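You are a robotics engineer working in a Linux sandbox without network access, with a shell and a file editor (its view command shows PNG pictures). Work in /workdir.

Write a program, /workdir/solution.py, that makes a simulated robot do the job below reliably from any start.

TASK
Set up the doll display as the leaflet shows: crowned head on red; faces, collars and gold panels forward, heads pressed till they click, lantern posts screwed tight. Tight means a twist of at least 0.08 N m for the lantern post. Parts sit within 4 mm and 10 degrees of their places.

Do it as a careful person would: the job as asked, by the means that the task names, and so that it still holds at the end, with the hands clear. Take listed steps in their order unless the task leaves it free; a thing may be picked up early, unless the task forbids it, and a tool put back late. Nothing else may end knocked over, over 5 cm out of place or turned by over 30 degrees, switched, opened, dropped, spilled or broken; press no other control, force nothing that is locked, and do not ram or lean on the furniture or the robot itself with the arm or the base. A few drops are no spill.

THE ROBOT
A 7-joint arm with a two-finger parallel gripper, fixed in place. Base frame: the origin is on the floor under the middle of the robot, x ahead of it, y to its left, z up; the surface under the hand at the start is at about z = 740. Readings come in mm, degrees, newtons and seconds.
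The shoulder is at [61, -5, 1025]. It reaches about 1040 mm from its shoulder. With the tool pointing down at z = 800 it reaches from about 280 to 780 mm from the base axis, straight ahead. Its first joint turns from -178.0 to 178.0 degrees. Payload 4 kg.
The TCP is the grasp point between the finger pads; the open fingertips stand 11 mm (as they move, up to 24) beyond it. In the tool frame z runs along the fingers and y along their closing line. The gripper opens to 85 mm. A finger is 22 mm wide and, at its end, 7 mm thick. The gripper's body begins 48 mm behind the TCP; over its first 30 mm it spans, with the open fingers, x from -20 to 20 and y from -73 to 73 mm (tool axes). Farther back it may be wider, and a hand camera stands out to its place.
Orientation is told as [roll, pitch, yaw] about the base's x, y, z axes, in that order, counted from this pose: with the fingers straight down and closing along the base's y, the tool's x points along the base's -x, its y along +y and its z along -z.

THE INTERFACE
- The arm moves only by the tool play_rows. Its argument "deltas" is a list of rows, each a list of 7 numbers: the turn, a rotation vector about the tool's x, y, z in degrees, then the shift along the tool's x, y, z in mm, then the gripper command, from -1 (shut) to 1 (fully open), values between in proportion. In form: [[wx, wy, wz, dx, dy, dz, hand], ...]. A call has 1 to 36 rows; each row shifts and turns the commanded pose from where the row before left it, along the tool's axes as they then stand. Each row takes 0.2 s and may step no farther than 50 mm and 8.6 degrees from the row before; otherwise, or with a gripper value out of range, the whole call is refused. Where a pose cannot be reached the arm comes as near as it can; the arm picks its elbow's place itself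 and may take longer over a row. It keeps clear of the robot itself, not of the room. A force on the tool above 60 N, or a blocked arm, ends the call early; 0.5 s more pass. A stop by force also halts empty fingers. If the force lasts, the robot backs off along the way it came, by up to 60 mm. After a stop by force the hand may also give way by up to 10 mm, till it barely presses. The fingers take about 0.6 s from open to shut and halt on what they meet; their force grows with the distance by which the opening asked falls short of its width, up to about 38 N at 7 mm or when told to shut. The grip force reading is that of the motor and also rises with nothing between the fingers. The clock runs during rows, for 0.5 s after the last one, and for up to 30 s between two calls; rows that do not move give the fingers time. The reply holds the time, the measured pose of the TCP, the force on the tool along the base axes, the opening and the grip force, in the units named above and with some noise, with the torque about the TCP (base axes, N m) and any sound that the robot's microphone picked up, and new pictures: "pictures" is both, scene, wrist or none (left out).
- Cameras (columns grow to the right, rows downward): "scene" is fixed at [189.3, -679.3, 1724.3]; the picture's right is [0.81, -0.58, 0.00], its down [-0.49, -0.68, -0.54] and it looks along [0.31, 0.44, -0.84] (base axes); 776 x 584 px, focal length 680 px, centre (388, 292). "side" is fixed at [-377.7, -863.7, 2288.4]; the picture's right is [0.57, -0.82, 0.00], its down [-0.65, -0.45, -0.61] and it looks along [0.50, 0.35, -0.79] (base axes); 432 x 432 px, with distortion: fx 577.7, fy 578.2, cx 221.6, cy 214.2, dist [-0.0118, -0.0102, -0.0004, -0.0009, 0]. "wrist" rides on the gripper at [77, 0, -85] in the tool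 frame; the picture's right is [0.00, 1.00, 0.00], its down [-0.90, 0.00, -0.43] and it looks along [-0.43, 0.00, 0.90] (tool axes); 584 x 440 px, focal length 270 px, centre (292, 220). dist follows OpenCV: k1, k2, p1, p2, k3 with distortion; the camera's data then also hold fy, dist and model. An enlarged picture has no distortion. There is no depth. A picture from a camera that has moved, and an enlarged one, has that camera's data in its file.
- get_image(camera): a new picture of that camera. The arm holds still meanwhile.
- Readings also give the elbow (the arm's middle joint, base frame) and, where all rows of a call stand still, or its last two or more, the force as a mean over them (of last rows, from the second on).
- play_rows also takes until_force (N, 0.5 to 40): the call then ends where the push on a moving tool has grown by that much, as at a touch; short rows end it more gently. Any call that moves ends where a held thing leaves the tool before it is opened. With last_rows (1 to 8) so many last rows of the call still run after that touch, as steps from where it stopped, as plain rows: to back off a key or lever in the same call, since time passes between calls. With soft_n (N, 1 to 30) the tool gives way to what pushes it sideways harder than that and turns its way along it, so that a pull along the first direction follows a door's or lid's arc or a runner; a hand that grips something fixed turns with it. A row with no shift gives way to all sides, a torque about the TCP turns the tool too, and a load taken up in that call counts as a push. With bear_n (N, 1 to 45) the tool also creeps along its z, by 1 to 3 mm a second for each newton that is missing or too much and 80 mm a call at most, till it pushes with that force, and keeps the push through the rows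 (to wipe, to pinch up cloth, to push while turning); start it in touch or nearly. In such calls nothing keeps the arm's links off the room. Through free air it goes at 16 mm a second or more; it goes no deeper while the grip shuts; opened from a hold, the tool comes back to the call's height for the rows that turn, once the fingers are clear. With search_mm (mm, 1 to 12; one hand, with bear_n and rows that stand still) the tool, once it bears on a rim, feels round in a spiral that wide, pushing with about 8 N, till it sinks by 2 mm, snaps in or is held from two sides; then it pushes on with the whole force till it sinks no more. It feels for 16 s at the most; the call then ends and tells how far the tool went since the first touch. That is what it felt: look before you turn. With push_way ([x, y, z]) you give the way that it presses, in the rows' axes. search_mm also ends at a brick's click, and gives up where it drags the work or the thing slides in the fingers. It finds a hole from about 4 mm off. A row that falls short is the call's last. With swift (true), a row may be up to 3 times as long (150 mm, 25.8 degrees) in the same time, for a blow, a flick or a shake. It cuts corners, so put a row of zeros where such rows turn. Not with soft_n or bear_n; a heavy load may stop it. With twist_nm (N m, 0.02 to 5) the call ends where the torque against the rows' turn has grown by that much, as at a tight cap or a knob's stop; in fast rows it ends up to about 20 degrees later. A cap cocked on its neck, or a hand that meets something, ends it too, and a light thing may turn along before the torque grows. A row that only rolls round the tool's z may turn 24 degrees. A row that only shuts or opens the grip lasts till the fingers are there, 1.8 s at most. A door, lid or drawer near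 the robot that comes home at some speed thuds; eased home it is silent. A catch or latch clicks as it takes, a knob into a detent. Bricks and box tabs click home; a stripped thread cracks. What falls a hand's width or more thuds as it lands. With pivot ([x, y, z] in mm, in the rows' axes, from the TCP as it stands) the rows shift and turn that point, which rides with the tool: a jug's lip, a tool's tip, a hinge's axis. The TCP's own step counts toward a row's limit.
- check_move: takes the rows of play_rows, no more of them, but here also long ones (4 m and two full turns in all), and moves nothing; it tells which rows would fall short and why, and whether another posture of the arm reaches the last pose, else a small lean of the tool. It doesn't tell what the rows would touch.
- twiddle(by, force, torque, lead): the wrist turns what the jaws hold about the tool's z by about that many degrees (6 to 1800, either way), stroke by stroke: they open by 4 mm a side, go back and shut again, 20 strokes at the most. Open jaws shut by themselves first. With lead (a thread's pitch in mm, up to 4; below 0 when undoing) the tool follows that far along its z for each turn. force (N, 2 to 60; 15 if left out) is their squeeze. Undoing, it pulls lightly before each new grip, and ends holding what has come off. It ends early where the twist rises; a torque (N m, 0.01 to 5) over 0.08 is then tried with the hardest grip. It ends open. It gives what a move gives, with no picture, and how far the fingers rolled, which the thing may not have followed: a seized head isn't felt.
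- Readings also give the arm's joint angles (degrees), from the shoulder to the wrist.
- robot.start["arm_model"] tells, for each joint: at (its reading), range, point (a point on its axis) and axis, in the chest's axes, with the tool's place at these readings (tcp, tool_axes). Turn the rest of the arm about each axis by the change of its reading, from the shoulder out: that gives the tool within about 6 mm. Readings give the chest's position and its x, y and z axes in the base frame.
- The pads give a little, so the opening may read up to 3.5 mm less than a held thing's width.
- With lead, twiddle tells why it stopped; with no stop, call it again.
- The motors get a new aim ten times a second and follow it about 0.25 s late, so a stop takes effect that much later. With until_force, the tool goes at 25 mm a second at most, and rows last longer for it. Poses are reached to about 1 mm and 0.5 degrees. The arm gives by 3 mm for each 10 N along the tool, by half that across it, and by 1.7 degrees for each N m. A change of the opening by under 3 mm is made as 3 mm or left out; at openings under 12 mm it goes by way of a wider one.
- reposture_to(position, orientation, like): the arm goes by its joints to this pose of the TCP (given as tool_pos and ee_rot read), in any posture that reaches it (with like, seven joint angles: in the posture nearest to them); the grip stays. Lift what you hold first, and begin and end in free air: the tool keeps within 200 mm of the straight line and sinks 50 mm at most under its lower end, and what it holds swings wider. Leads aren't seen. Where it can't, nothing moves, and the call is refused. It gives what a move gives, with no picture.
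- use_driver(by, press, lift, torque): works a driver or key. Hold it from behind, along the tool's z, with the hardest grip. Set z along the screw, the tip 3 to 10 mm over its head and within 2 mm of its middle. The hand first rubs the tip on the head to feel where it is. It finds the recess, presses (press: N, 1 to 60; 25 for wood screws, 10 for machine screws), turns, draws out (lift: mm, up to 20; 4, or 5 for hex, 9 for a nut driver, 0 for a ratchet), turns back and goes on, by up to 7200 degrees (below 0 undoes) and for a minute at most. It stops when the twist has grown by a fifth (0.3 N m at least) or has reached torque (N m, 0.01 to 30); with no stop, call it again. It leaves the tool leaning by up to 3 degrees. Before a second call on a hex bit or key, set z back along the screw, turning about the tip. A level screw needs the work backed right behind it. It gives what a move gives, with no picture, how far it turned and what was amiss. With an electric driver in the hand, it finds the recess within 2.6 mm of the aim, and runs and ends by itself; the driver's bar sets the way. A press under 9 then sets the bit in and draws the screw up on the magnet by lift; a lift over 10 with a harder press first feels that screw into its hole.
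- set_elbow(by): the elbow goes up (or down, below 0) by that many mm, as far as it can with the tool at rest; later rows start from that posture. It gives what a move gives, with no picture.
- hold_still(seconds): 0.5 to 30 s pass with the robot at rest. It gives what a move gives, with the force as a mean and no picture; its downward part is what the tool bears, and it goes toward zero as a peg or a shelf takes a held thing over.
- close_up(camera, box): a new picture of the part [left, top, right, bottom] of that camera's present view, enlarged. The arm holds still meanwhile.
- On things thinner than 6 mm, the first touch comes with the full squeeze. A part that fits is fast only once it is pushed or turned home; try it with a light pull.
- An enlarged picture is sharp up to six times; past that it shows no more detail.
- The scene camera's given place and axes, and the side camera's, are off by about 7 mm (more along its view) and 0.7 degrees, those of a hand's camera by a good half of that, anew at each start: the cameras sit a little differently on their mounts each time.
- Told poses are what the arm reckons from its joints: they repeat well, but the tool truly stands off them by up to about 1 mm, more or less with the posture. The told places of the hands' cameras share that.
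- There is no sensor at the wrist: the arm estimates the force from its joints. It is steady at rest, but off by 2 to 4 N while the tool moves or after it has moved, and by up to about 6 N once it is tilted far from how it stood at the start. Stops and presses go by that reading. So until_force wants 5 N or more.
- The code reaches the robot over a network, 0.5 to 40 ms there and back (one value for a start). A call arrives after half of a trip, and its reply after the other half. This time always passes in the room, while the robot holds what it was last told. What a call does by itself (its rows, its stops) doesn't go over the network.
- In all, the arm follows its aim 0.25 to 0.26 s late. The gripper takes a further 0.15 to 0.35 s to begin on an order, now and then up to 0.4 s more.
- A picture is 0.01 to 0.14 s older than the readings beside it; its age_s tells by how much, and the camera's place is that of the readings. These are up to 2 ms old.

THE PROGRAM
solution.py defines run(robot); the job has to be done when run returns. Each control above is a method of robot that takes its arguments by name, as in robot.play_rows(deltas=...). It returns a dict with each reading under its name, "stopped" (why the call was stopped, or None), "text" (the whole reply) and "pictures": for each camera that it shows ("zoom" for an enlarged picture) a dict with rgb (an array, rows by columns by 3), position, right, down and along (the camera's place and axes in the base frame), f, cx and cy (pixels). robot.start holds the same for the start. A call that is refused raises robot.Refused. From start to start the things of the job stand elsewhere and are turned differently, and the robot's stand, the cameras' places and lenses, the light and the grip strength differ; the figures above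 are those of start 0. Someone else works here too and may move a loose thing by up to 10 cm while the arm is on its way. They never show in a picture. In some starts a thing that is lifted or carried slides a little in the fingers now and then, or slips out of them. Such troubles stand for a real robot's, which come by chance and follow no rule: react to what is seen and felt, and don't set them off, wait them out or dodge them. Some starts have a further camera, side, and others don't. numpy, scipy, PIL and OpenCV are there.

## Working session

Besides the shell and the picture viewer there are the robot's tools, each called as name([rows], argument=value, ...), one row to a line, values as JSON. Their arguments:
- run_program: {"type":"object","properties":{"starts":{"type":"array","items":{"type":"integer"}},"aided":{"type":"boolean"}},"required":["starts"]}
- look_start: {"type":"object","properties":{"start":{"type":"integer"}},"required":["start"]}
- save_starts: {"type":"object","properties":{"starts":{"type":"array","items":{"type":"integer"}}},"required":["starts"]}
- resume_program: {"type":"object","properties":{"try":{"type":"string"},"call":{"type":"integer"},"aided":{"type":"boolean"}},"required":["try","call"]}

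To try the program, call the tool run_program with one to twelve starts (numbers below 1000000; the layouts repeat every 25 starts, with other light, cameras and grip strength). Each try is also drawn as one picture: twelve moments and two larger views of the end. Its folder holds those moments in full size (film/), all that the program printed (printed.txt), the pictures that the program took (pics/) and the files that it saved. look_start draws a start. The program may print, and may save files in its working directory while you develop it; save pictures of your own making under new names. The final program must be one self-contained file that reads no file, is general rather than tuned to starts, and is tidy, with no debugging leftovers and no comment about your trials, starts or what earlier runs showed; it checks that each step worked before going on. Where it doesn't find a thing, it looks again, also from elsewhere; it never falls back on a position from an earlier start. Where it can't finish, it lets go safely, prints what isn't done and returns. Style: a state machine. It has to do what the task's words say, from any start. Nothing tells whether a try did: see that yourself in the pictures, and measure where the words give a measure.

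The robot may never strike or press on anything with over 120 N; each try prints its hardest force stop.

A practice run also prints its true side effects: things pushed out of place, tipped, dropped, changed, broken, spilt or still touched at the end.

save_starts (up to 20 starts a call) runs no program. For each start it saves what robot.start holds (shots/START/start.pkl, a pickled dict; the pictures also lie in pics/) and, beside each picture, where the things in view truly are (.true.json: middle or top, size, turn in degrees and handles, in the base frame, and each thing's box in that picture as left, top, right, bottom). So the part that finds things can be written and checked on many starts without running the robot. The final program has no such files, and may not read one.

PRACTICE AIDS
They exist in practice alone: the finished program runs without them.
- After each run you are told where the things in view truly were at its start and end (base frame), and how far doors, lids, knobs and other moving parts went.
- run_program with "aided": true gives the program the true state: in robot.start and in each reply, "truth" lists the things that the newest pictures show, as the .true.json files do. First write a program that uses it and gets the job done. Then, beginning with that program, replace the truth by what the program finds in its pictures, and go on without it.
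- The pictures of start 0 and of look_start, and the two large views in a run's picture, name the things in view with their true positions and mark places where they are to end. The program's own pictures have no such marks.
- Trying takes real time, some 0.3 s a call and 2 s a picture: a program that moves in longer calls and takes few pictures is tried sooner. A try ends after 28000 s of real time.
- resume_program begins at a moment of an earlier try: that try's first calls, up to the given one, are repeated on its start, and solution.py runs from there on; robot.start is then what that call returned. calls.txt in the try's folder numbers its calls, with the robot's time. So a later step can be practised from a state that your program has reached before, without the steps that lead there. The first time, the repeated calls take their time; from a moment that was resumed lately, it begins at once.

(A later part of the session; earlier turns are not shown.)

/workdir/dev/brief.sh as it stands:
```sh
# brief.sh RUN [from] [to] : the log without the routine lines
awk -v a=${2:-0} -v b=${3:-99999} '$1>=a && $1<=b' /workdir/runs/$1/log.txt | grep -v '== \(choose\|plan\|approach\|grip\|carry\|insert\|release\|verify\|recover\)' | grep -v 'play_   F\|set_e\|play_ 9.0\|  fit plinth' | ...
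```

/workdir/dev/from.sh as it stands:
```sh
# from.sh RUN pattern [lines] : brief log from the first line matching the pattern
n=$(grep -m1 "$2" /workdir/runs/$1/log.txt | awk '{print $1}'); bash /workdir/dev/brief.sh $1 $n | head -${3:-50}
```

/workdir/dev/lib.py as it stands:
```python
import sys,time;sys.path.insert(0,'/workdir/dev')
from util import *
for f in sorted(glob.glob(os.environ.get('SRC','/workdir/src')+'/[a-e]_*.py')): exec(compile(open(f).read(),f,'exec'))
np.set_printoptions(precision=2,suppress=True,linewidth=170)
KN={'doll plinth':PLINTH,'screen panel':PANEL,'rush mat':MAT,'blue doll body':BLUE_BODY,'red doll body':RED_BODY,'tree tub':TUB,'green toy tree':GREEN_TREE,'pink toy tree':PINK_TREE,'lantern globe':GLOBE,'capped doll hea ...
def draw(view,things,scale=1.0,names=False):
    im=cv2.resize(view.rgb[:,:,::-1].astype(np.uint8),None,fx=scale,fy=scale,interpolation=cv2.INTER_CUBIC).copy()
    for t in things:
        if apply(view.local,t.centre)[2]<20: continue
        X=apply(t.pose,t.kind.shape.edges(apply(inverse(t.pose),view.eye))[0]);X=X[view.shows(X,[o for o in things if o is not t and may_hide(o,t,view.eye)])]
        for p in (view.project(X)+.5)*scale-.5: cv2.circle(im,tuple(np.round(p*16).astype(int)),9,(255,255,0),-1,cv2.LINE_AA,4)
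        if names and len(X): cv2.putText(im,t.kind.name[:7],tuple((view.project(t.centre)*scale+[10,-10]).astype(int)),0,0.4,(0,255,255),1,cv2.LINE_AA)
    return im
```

```bash
cd /workdir; python dev/show.py 032_start307 4 0.7 383 386 389 393 032_start315 402 406 435 439 032_start321 399 402 406 409; for s in 307 315 321; do grep -c "== approach" runs/032_start$s/log.txt;  bash dev/brief.sh 032_start$s 430 | grep -v "best_fit\|pinpoint" | cut -c1-90 | awk 'NR%4==0' | head -12; done
```

```text
48
 444 770 plan table w 51.8 gaps (73.8, 73.8) cost 11.1 tilt 46 47 cpu 0.7
 461 807 plan table w 51.8 gaps (64.8, 73.8) cost 7.9 tilt 50 47 cpu 0.5
 479 849 plan table w 51.8 gaps (58.8, 73.8) cost 7.6 tilt 54 45 cpu 0.7
 493 868 plan pluck Grip(height=np.float64(14.108991160720791), width=np.float64(51.823014
 509 883 == put_down blue body
 520 899 lost [] askew ['blue body'] cpu 2.6 mount [-1.7 3.8 -1. 0.3 -0.3 0.4]
 529 913 plan pluck Grip(height=np.float64(17.886018204156304), width=np.float64(51.536394
 542 932 7.0 F [-0.8, -0.7, -0.2] gap 51.2 
 560 957 == give_up blue body
36
 435 714 plan pluck Grip(height=np.float64(15.848064815019146), width=np.float64(52.303286
 452 734 == put_down red body
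 472 761 lost [] askew ['red body'] cpu 7.8 mount [-1.8 -1.6 -2.9 -0.2 -0.2 -0.1]
 486 781 plan put_down Grip(height=np.float64(16.95965230217123), width=np.float64(52.4398
 506 807 found red body [503.8 281.7 762.4] lean 125 askew [500, 503, 506]
 516 825 plan put_down Grip(height=np.float64(17.135587126654787), width=np.float64(51.732
 537 853 found red body [503.8 279.3 762.8] lean 125 askew [531, 534, 537]
 543 860 plan pluck Grip(height=np.float64(17.13558712665478), width=np.float64(51.7265027
 556 876 == search red body
 576 901 plan pluck Grip(height=np.float64(18.28407380268341), width=np.float64(52.2895027
 590 916 7.0 F [0.6, -0.2, -0.6] gap 52.0 
 599 928 plan pluck Grip(height=np.float64(19.65382335782938), width=np.float64(52.8408792
48
 442 728 plan table w 51.8 gaps (58.8, 73.8) cost 7.0 tilt 45 47 cpu 0.5
 456 751 plan pluck Grip(height=np.float64(11.748706767495197), width=np.float64(51.458039
 477 785 14.0 [-0.4 2.1 -0.4 0 0.2 0.1] F [0.7, 1.1, 0.0] gap 51.1 
 489 810 plan plinth w 51.8 gaps (73.8, 73.8) cost 6.7 tilt 43 52 cpu 0.3
 505 845 plan table w 51.8 gaps (73.8, 73.8) cost 3.5 tilt 20 19 cpu 0.7
 520 864 plan plinth w 51.8 gaps (73.8, 73.8) cost 7.7 tilt 61 30 cpu 0.1
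 534 886 plan plinth w 51.8 gaps (73.8, 73.8) cost 9.4 tilt 59 60 cpu 0.1
 546 902 plan plinth w 51.8 gaps (73.8, 73.8) cost 9.3 tilt 59 60 cpu 0.1
 556 916 == report red body
```

View /tmp/s.png

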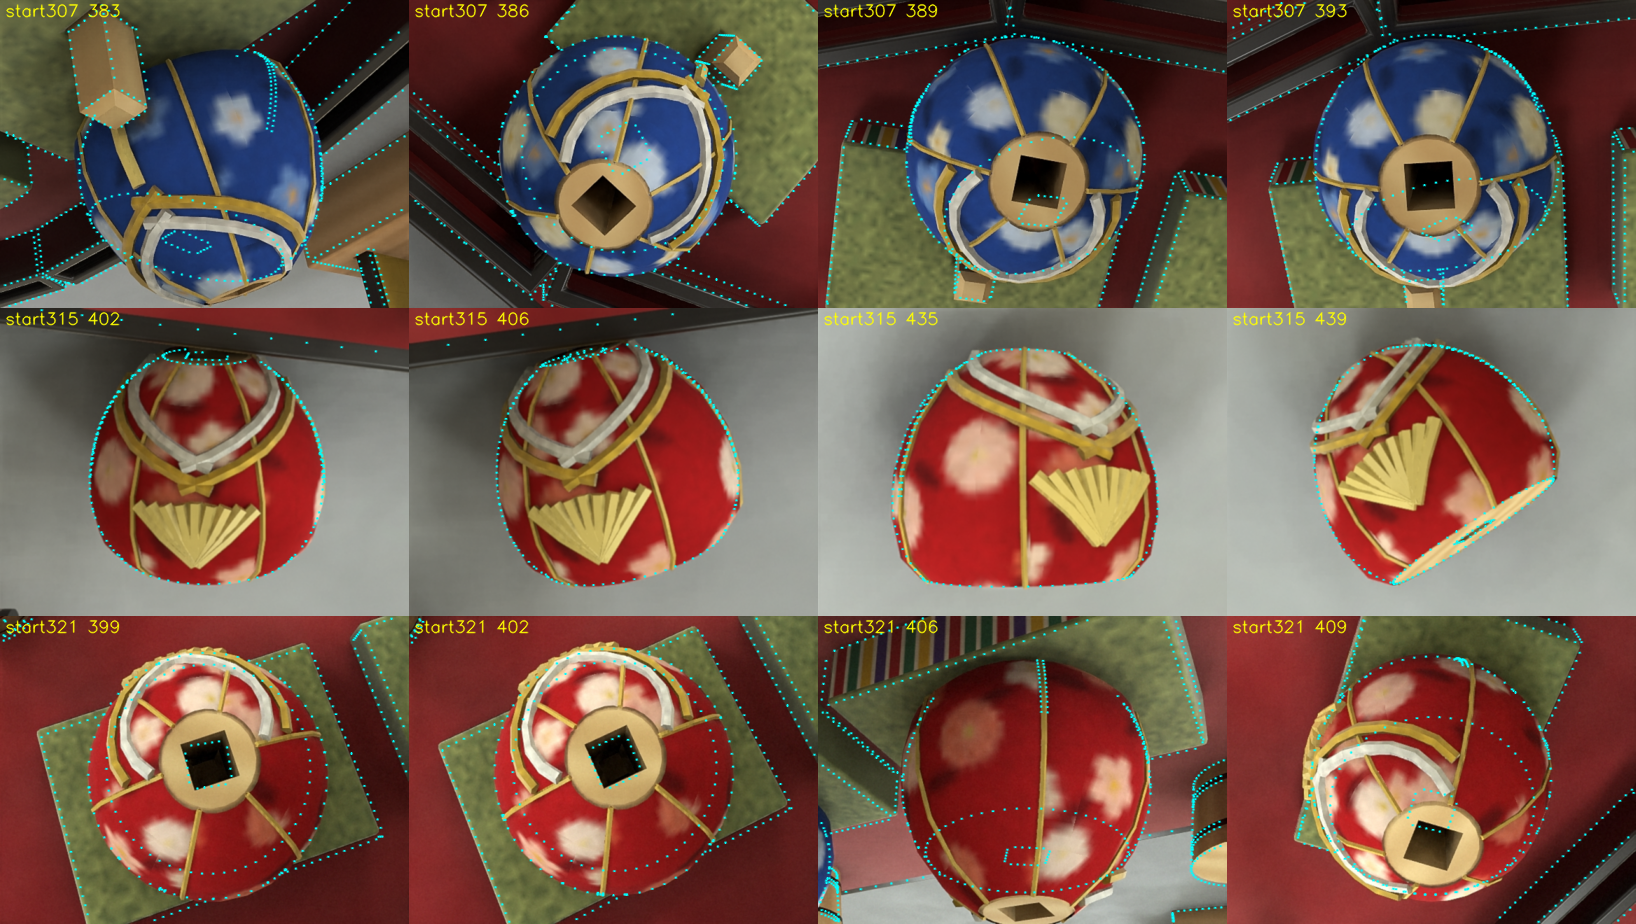

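```bash
cd /workdir; bash dev/from.sh 032_start303 INJECT 8; echo ---300; n=$(grep "INJECT drop capped" runs/032_start300/log.txt | head -1 | awk '{print $1}'); bash dev/brief.sh 032_start300 $n | grep -v "best_fit plinth" | cut -c1-120 | head -42;  echo; bash dev/from.sh 032_start300 "pink tree" 60 | grep -v "best_fit plinth\|best_fit rack" | cut -c1-120
```

```text
 43 86 INJECT drop tub [362.8 365.4 837. ] in plinth [-26.5 -43.6 73. ]
 45 89 !! Trouble('it slipped out of the fingers') 
 46 90 == search tub
 53 97 found tub [364.1 359.5 777.4] lean 179 askew [49, 51, 53]
 53 97 lost [] askew ['tub'] cpu 3.8 mount [3.2 -0.6 5.2 0.3 -0.2 0.1]
 53 97 !! Trouble('there is no room to grasp it') 
 53 97 !! Trouble('there is no room to grasp it') 
 53 97 !! Trouble('there is no room to grasp it') 
---300
 384 621 INJECT drop capped head [566.2 -10.9 900.8] in plinth [-13.7 4.2 136.8]
 386 625 !! Trouble('it slipped out of the fingers') 
 387 626 == search capped head
 404 650 found capped head [537.5 35.9 780.4] lean 67 askew [398, 401, 404]
 404 650 lost [] askew ['capped head'] cpu 11.0 mount [3.1 -5.3 -7.5 0.5 -0.5 0 ]
 404 650 !! Trouble('there is no room to grasp it') 
 404 650 !! Trouble('there is no room to grasp it') 
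 404 650 !! Trouble('there is no room to grasp it') 
 404 650 !! Trouble('there is no room to grasp it') 
 404 650 !! Trouble('there is no room to grasp it') 
 404 650 !! Trouble('there is no room to grasp it') 
 404 650 !! Trouble('there is no room to grasp it') 
 404 650 plan pluck Grip(height=np.float64(17.999999999999964), width=np.float64(36.093282877173046), depths=(np.float64
 406 684 best_fit capped head q=0.55 [0.6 0.5 0.2 0.4 0.9 -1. ]
 407 684 pinpoint capped head q=0.63 [-0.1 -0.4 -0.5 -2.1 -1.6 -0.9]
 412 690 plan table w 36.093282877173046 gaps (np.float64(58.093282877173046), np.float64(58.093282877173046)) cost 6.4 
 415 696 fit_held capped head q=0.44 [-0.6 -0.1 -0.7 -0.1 0.1 -0.4]
 416 696 14.0 [3. 0 0.4 0.3 -0.1 0.1] F [2.0, -0.5, 1.0] gap 37.2 
 417 697 7.0 [-0.1 -0.2 0.6 0.2 0 -0.1] F [1.2, -0.4, 4.8] gap 37.2 
 419 701 plan plinth w 29.4 gaps (51.4, 51.4) cost 5.9 tilt 30 60 cpu 0.1
 421 706 best_fit capped head q=0.74 [-0.4 0.8 -0.3 0.5 -1.1 0.8]
 422 706 pinpoint capped head q=0.77 [0.6 -0.5 0.4 -0.7 0.1 0.1]
 430 720 fit_held capped head q=0.74 [0.3 0.4 -0.8 -0.9 -0.6 0.6]
 431 720 14.0 [0.7 -0.7 15.4 -0.2 0 -0.3] F [-0.3, 2.1, 3.5] gap 28.8 
 433 724 7.0 [0.1 0.3 6.2 0.2 0.1 0.2] F [-2.1, 1.7, 5.5] gap 28.8 
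 433 726 == press capped head
 434 726 18 [0.3 0.4 1. 0.3 0.6 0.4] F [-5.1, 0.5, 16.8] gap 28.8 HEARD snap 
 441 737 fit capped head q=0.7 [0.2 0.7 1.1 -0.3 -0.3 0.2]
 441 737 plan plinth w 29.4 gaps (42.4, 51.4) cost 6.1 tilt 44 45 cpu 0.2
 443 740 best_fit crowned head q=0.64 [1.3 -1.2 0 0.9 -2.6 0 ]
 444 740 pinpoint crowned head q=0.74 [0.3 0.9 0.6 -0.1 -2.2 0.6]
 444 740 plan plinth w 29.4 gaps (42.4, 51.4) cost 6.0 tilt 44 45 cpu 0.2
 446 742 best_fit crowned head q=0.69 [-0.8 0 -0.3 0.3 1.3 -0.6]
 447 742 pinpoint crowned head q=0.74 [0.1 0.5 0.4 -0.2 -0.9 0.5]
 455 753 fit_held crowned head q=0.67 [0.6 0.4 -0.4 -0.5 -0.3 0.7]
 456 753 14.0 [0.3 -0.2 16.2 -0.4 -0.1 -0.4] F [-2.1, 2.2, 3.5] gap 28.8 
 457 755 7.0 [0.3 0 5.9 -0.2 0 -0.1] F [-1.2, 1.4, 4.0] gap 28.8 
 457 757 == press crowned head
 458 757 18 [0.3 0.8 1. -0.2 0.3 0 ] F [-3.8, 1.6, 15.1] gap 28.8 HEARD snap 
 465 772 fit crowned head q=0.78 [0.1 -0.5 0.4 0.1 -0.8 -0.4]
 465 772 plan plinth w 42 gaps (64, 64) cost 0.6 tilt 0 0 cpu 0.1
 467 777 == search lantern globe

 532 862 fit green tree q=0.86 [0.3 0 0.6 0 -0.1 0 ]
 532 862 plan plinth w 40 gaps (62, 62) cost 0.6 tilt 8 7 cpu 0.1
 535 868 best_fit pink tree q=0.77 [-1. -0.7 0 0 0 0 ]
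 536 868 pinpoint pink tree q=0.81 [0.2 0 0 0 0 0 ]
 542 875 INJECT drop pink tree [459.8 -78.7 843. ] in plinth [61.7 -96.8 79. ]
 544 879 !! Trouble('it slipped out of the fingers') 
 545 880 == search pink tree
 552 887 found pink tree [526.4 -121.3 770.5] lean 19 askew [548, 550, 552]
 552 887 lost [] askew ['pink tree'] cpu 2.3 mount [3.1 -5.3 -7.5 0.5 -0.5 0 ]
 552 887 plan plinth w 40 gaps (62, 62) cost 6.0 tilt 27 23 cpu 1.0
 555 899 best_fit pink tree q=0.81 [1. 0.4 -0.3 -0.2 -0.3 0.3]
 556 899 pinpoint pink tree q=0.83 [0.2 0 -0.3 0 0 0 ]
 564 915 fit_held pink tree q=0.49 [-0.6 0 0.5 0.3 -0.1 -0.1]
 565 915 14.0 [0.6 0.6 19.9 0.1 -0.1 -0.1] F [0.2, -0.9, 3.2] gap 39.6 
 567 918 7.0 [-0.2 -0.2 -2.9 0.1 0.2 0.3] F [0.1, 0.3, 4.5] gap 39.6 
 571 923 fit pink tree q=0.3 [1.6 -3.2 -4.5 0 0 0 ]
 575 927 fit pink tree q=0.61 [-4. -1.4 -7. 0.1 0 0 ]
 578 929 fit pink tree q=0.68 [-2.9 -3.1 -7.4 0.2 -0.1 0 ]
 578 929 !! Trouble('it does not sit in its place') 
 578 929 plan plinth w 40 gaps (47, 62) cost -0.5 tilt 0 0 cpu 0.1
 581 937 pinpoint pink tree q=0.39 [0.3 0.8 0 0 0 0 ]
 581 937 == search pink tree
 588 947 found pink tree [499.5 -104.7 798.7] lean 0 [584, 586, 588]
 588 947 lost [] askew [] cpu 2.2 mount [3.1 -5.3 -7.5 0.5 -0.5 0 ]
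 588 947 plan plinth w 40 gaps (47, 62) cost -0.4 tilt 0 0 cpu 0.3
 591 956 best_fit pink tree q=0.88 [0.4 1.6 0 0 0 0 ]
 592 956 pinpoint pink tree q=0.81 [-0. 1.4 0 0 0 0 ]
 592 956 plan plinth w 40 gaps (62, 62) cost -0.5 tilt 0 0 cpu 0.2
 595 958 best_fit pink tree q=0.85 [0.6 -1.2 0 0 0 0 ]
 596 958 pinpoint pink tree q=0.79 [-0.2 0.3 0 0 0 0 ]
 603 970 fit_held pink tree q=0.57 [-13.5 0.2 3.6 0.1 -12.9 -0.1]
 603 970 plan plinth w 40 gaps (62, 62) cost 0.6 tilt 0 13 cpu 0.0
 607 977 fit_held pink tree q=0.75 [-0.4 -0.1 -0.1 0.1 -0.4 0 ]
 608 977 14.0 [-0.2 0.3 19.9 0.1 0.1 0.3] F [1.3, -0.1, 3.8] gap 39.6 
 609 979 7.0 [0.2 0.3 -3.2 0.1 0.1 0.3] F [-0.6, -2.5, 4.6] gap 39.6 
 613 984 fit pink tree q=0.63 [1. -3.5 -1.9 0 0 0 ]
 617 988 fit pink tree q=0.43 [-2.7 -0.6 -5.2 0 0.1 0 ]
 620 990 fit pink tree q=0.59 [-2.6 -3. -6.9 0 0 0 ]
 620 990 !! Trouble('it does not sit in its place') 
 620 990 plan plinth w 40 gaps (53, 62) cost -1.0 tilt 0 0 cpu 0.1
 623 993 pinpoint pink tree q=0.72 [1.8 -0.9 0 0 0 0 ]
 631 1004 fit_held pink tree q=0.59 [-16.1 0.3 5.6 0.2 -13.4 -0.1]
 631 1004 plan plinth w 40 gaps (62, 62) cost 0.6 tilt 0 13 cpu 0.0
 635 1012 fit_held pink tree q=0.78 [-0. 0.2 -0.3 -0.2 -0.2 -0.1]
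 636 1012 14.0 [-0. 0.5 18.9 0 0.1 -0.1] F [0.6, 1.5, 4.7] gap 39.6 
 638 1014 7.0 [-0.1 0.2 -3.3 0.1 0 0.4] F [0.9, 0.5, 3.8] gap 39.6 
 642 1019 fit pink tree q=0.65 [0.8 -3.6 -2.2 0 0 0 ]
 646 1023 fit pink tree q=0.58 [-4.2 -1.5 -6.4 0 0.2 0 ]
```

```bash
cd /workdir; python dev/show.py 032_start300 4 0.7 404 407 556 564r 571 575 578 603 607 620 032_start303 53 51; bash dev/brief.sh 032_start300 646 700 | grep -v "best_fit plinth\|best_fit rack" | cut -c1-120 | head -20
```

```text
 646 1023 fit pink tree q=0.58 [-4.2 -1.5 -6.4 0 0.2 0 ]
 649 1025 fit pink tree q=0.41 [-1.9 -3.3 -6.2 -0.1 0 0 ]
 649 1025 !! Trouble('it does not sit in its place') 
 649 1025 plan plinth w 40 gaps (62, 62) cost -0.7 tilt 0 0 cpu 0.1
 652 1032 pinpoint pink tree q=0.45 [0.3 1.4 0 0 0 0 ]
 659 1045 fit_held pink tree q=0.61 [-19.2 0.5 2.3 -0.1 -25.3 -0.1]
 659 1045 plan plinth w 40 gaps (62, 62) cost 1.6 tilt 0 25 cpu 0.0
 663 1054 fit_held pink tree q=0.82 [-0.1 0 -0.1 0 -0.1 0 ]
 664 1054 14.0 [-0. 0 19.6 0.2 0 0 ] F [1.3, 0.3, 4.0] gap 39.6 
 665 1056 7.0 [0. 0 -2.7 0.2 -0.1 0 ] F [0.4, 0.4, 3.1] gap 39.6 
 669 1060 fit pink tree q=0.67 [-1.6 -0.8 -0.9 0 0 0 ]
 669 1060 plan plinth w 5.8 gaps (27.8, 27.8) cost 0.2 tilt 0 0 cpu 0.0
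 673 1069 pinpoint screen panel q=0.85 [0.1 -0.7 0 0 0 -0.3]
 680 1077 == slot_in screen panel
 681 1077 14.0 [3. -0.9 34.2 -0.2 -15.1 -0.2] F [-0.5, -1.9, 3.1] gap 6.0 
 683 1080 7.0 [5.6 0.7 20.6 0.2 -15. 0.2] F [-1.2, -1.3, 3.9] gap 6.0 
 685 1085 7.0 [1.9 1. 0.3 0.1 -0.8 -0.1] F [-2.5, -4.7, 10.4] gap 6.0 
 692 1104 best_fit screen panel q=0.86 [0.4 0.7 0 0 0 0 ]
 692 1104 plan plinth w 5.8 gaps (27.8, 27.8) cost 0.1 tilt 0 0 cpu 0.0
 696 1117 pinpoint screen panel q=0.79 [-0.1 -0.6 0 0 0 -0.1]
```

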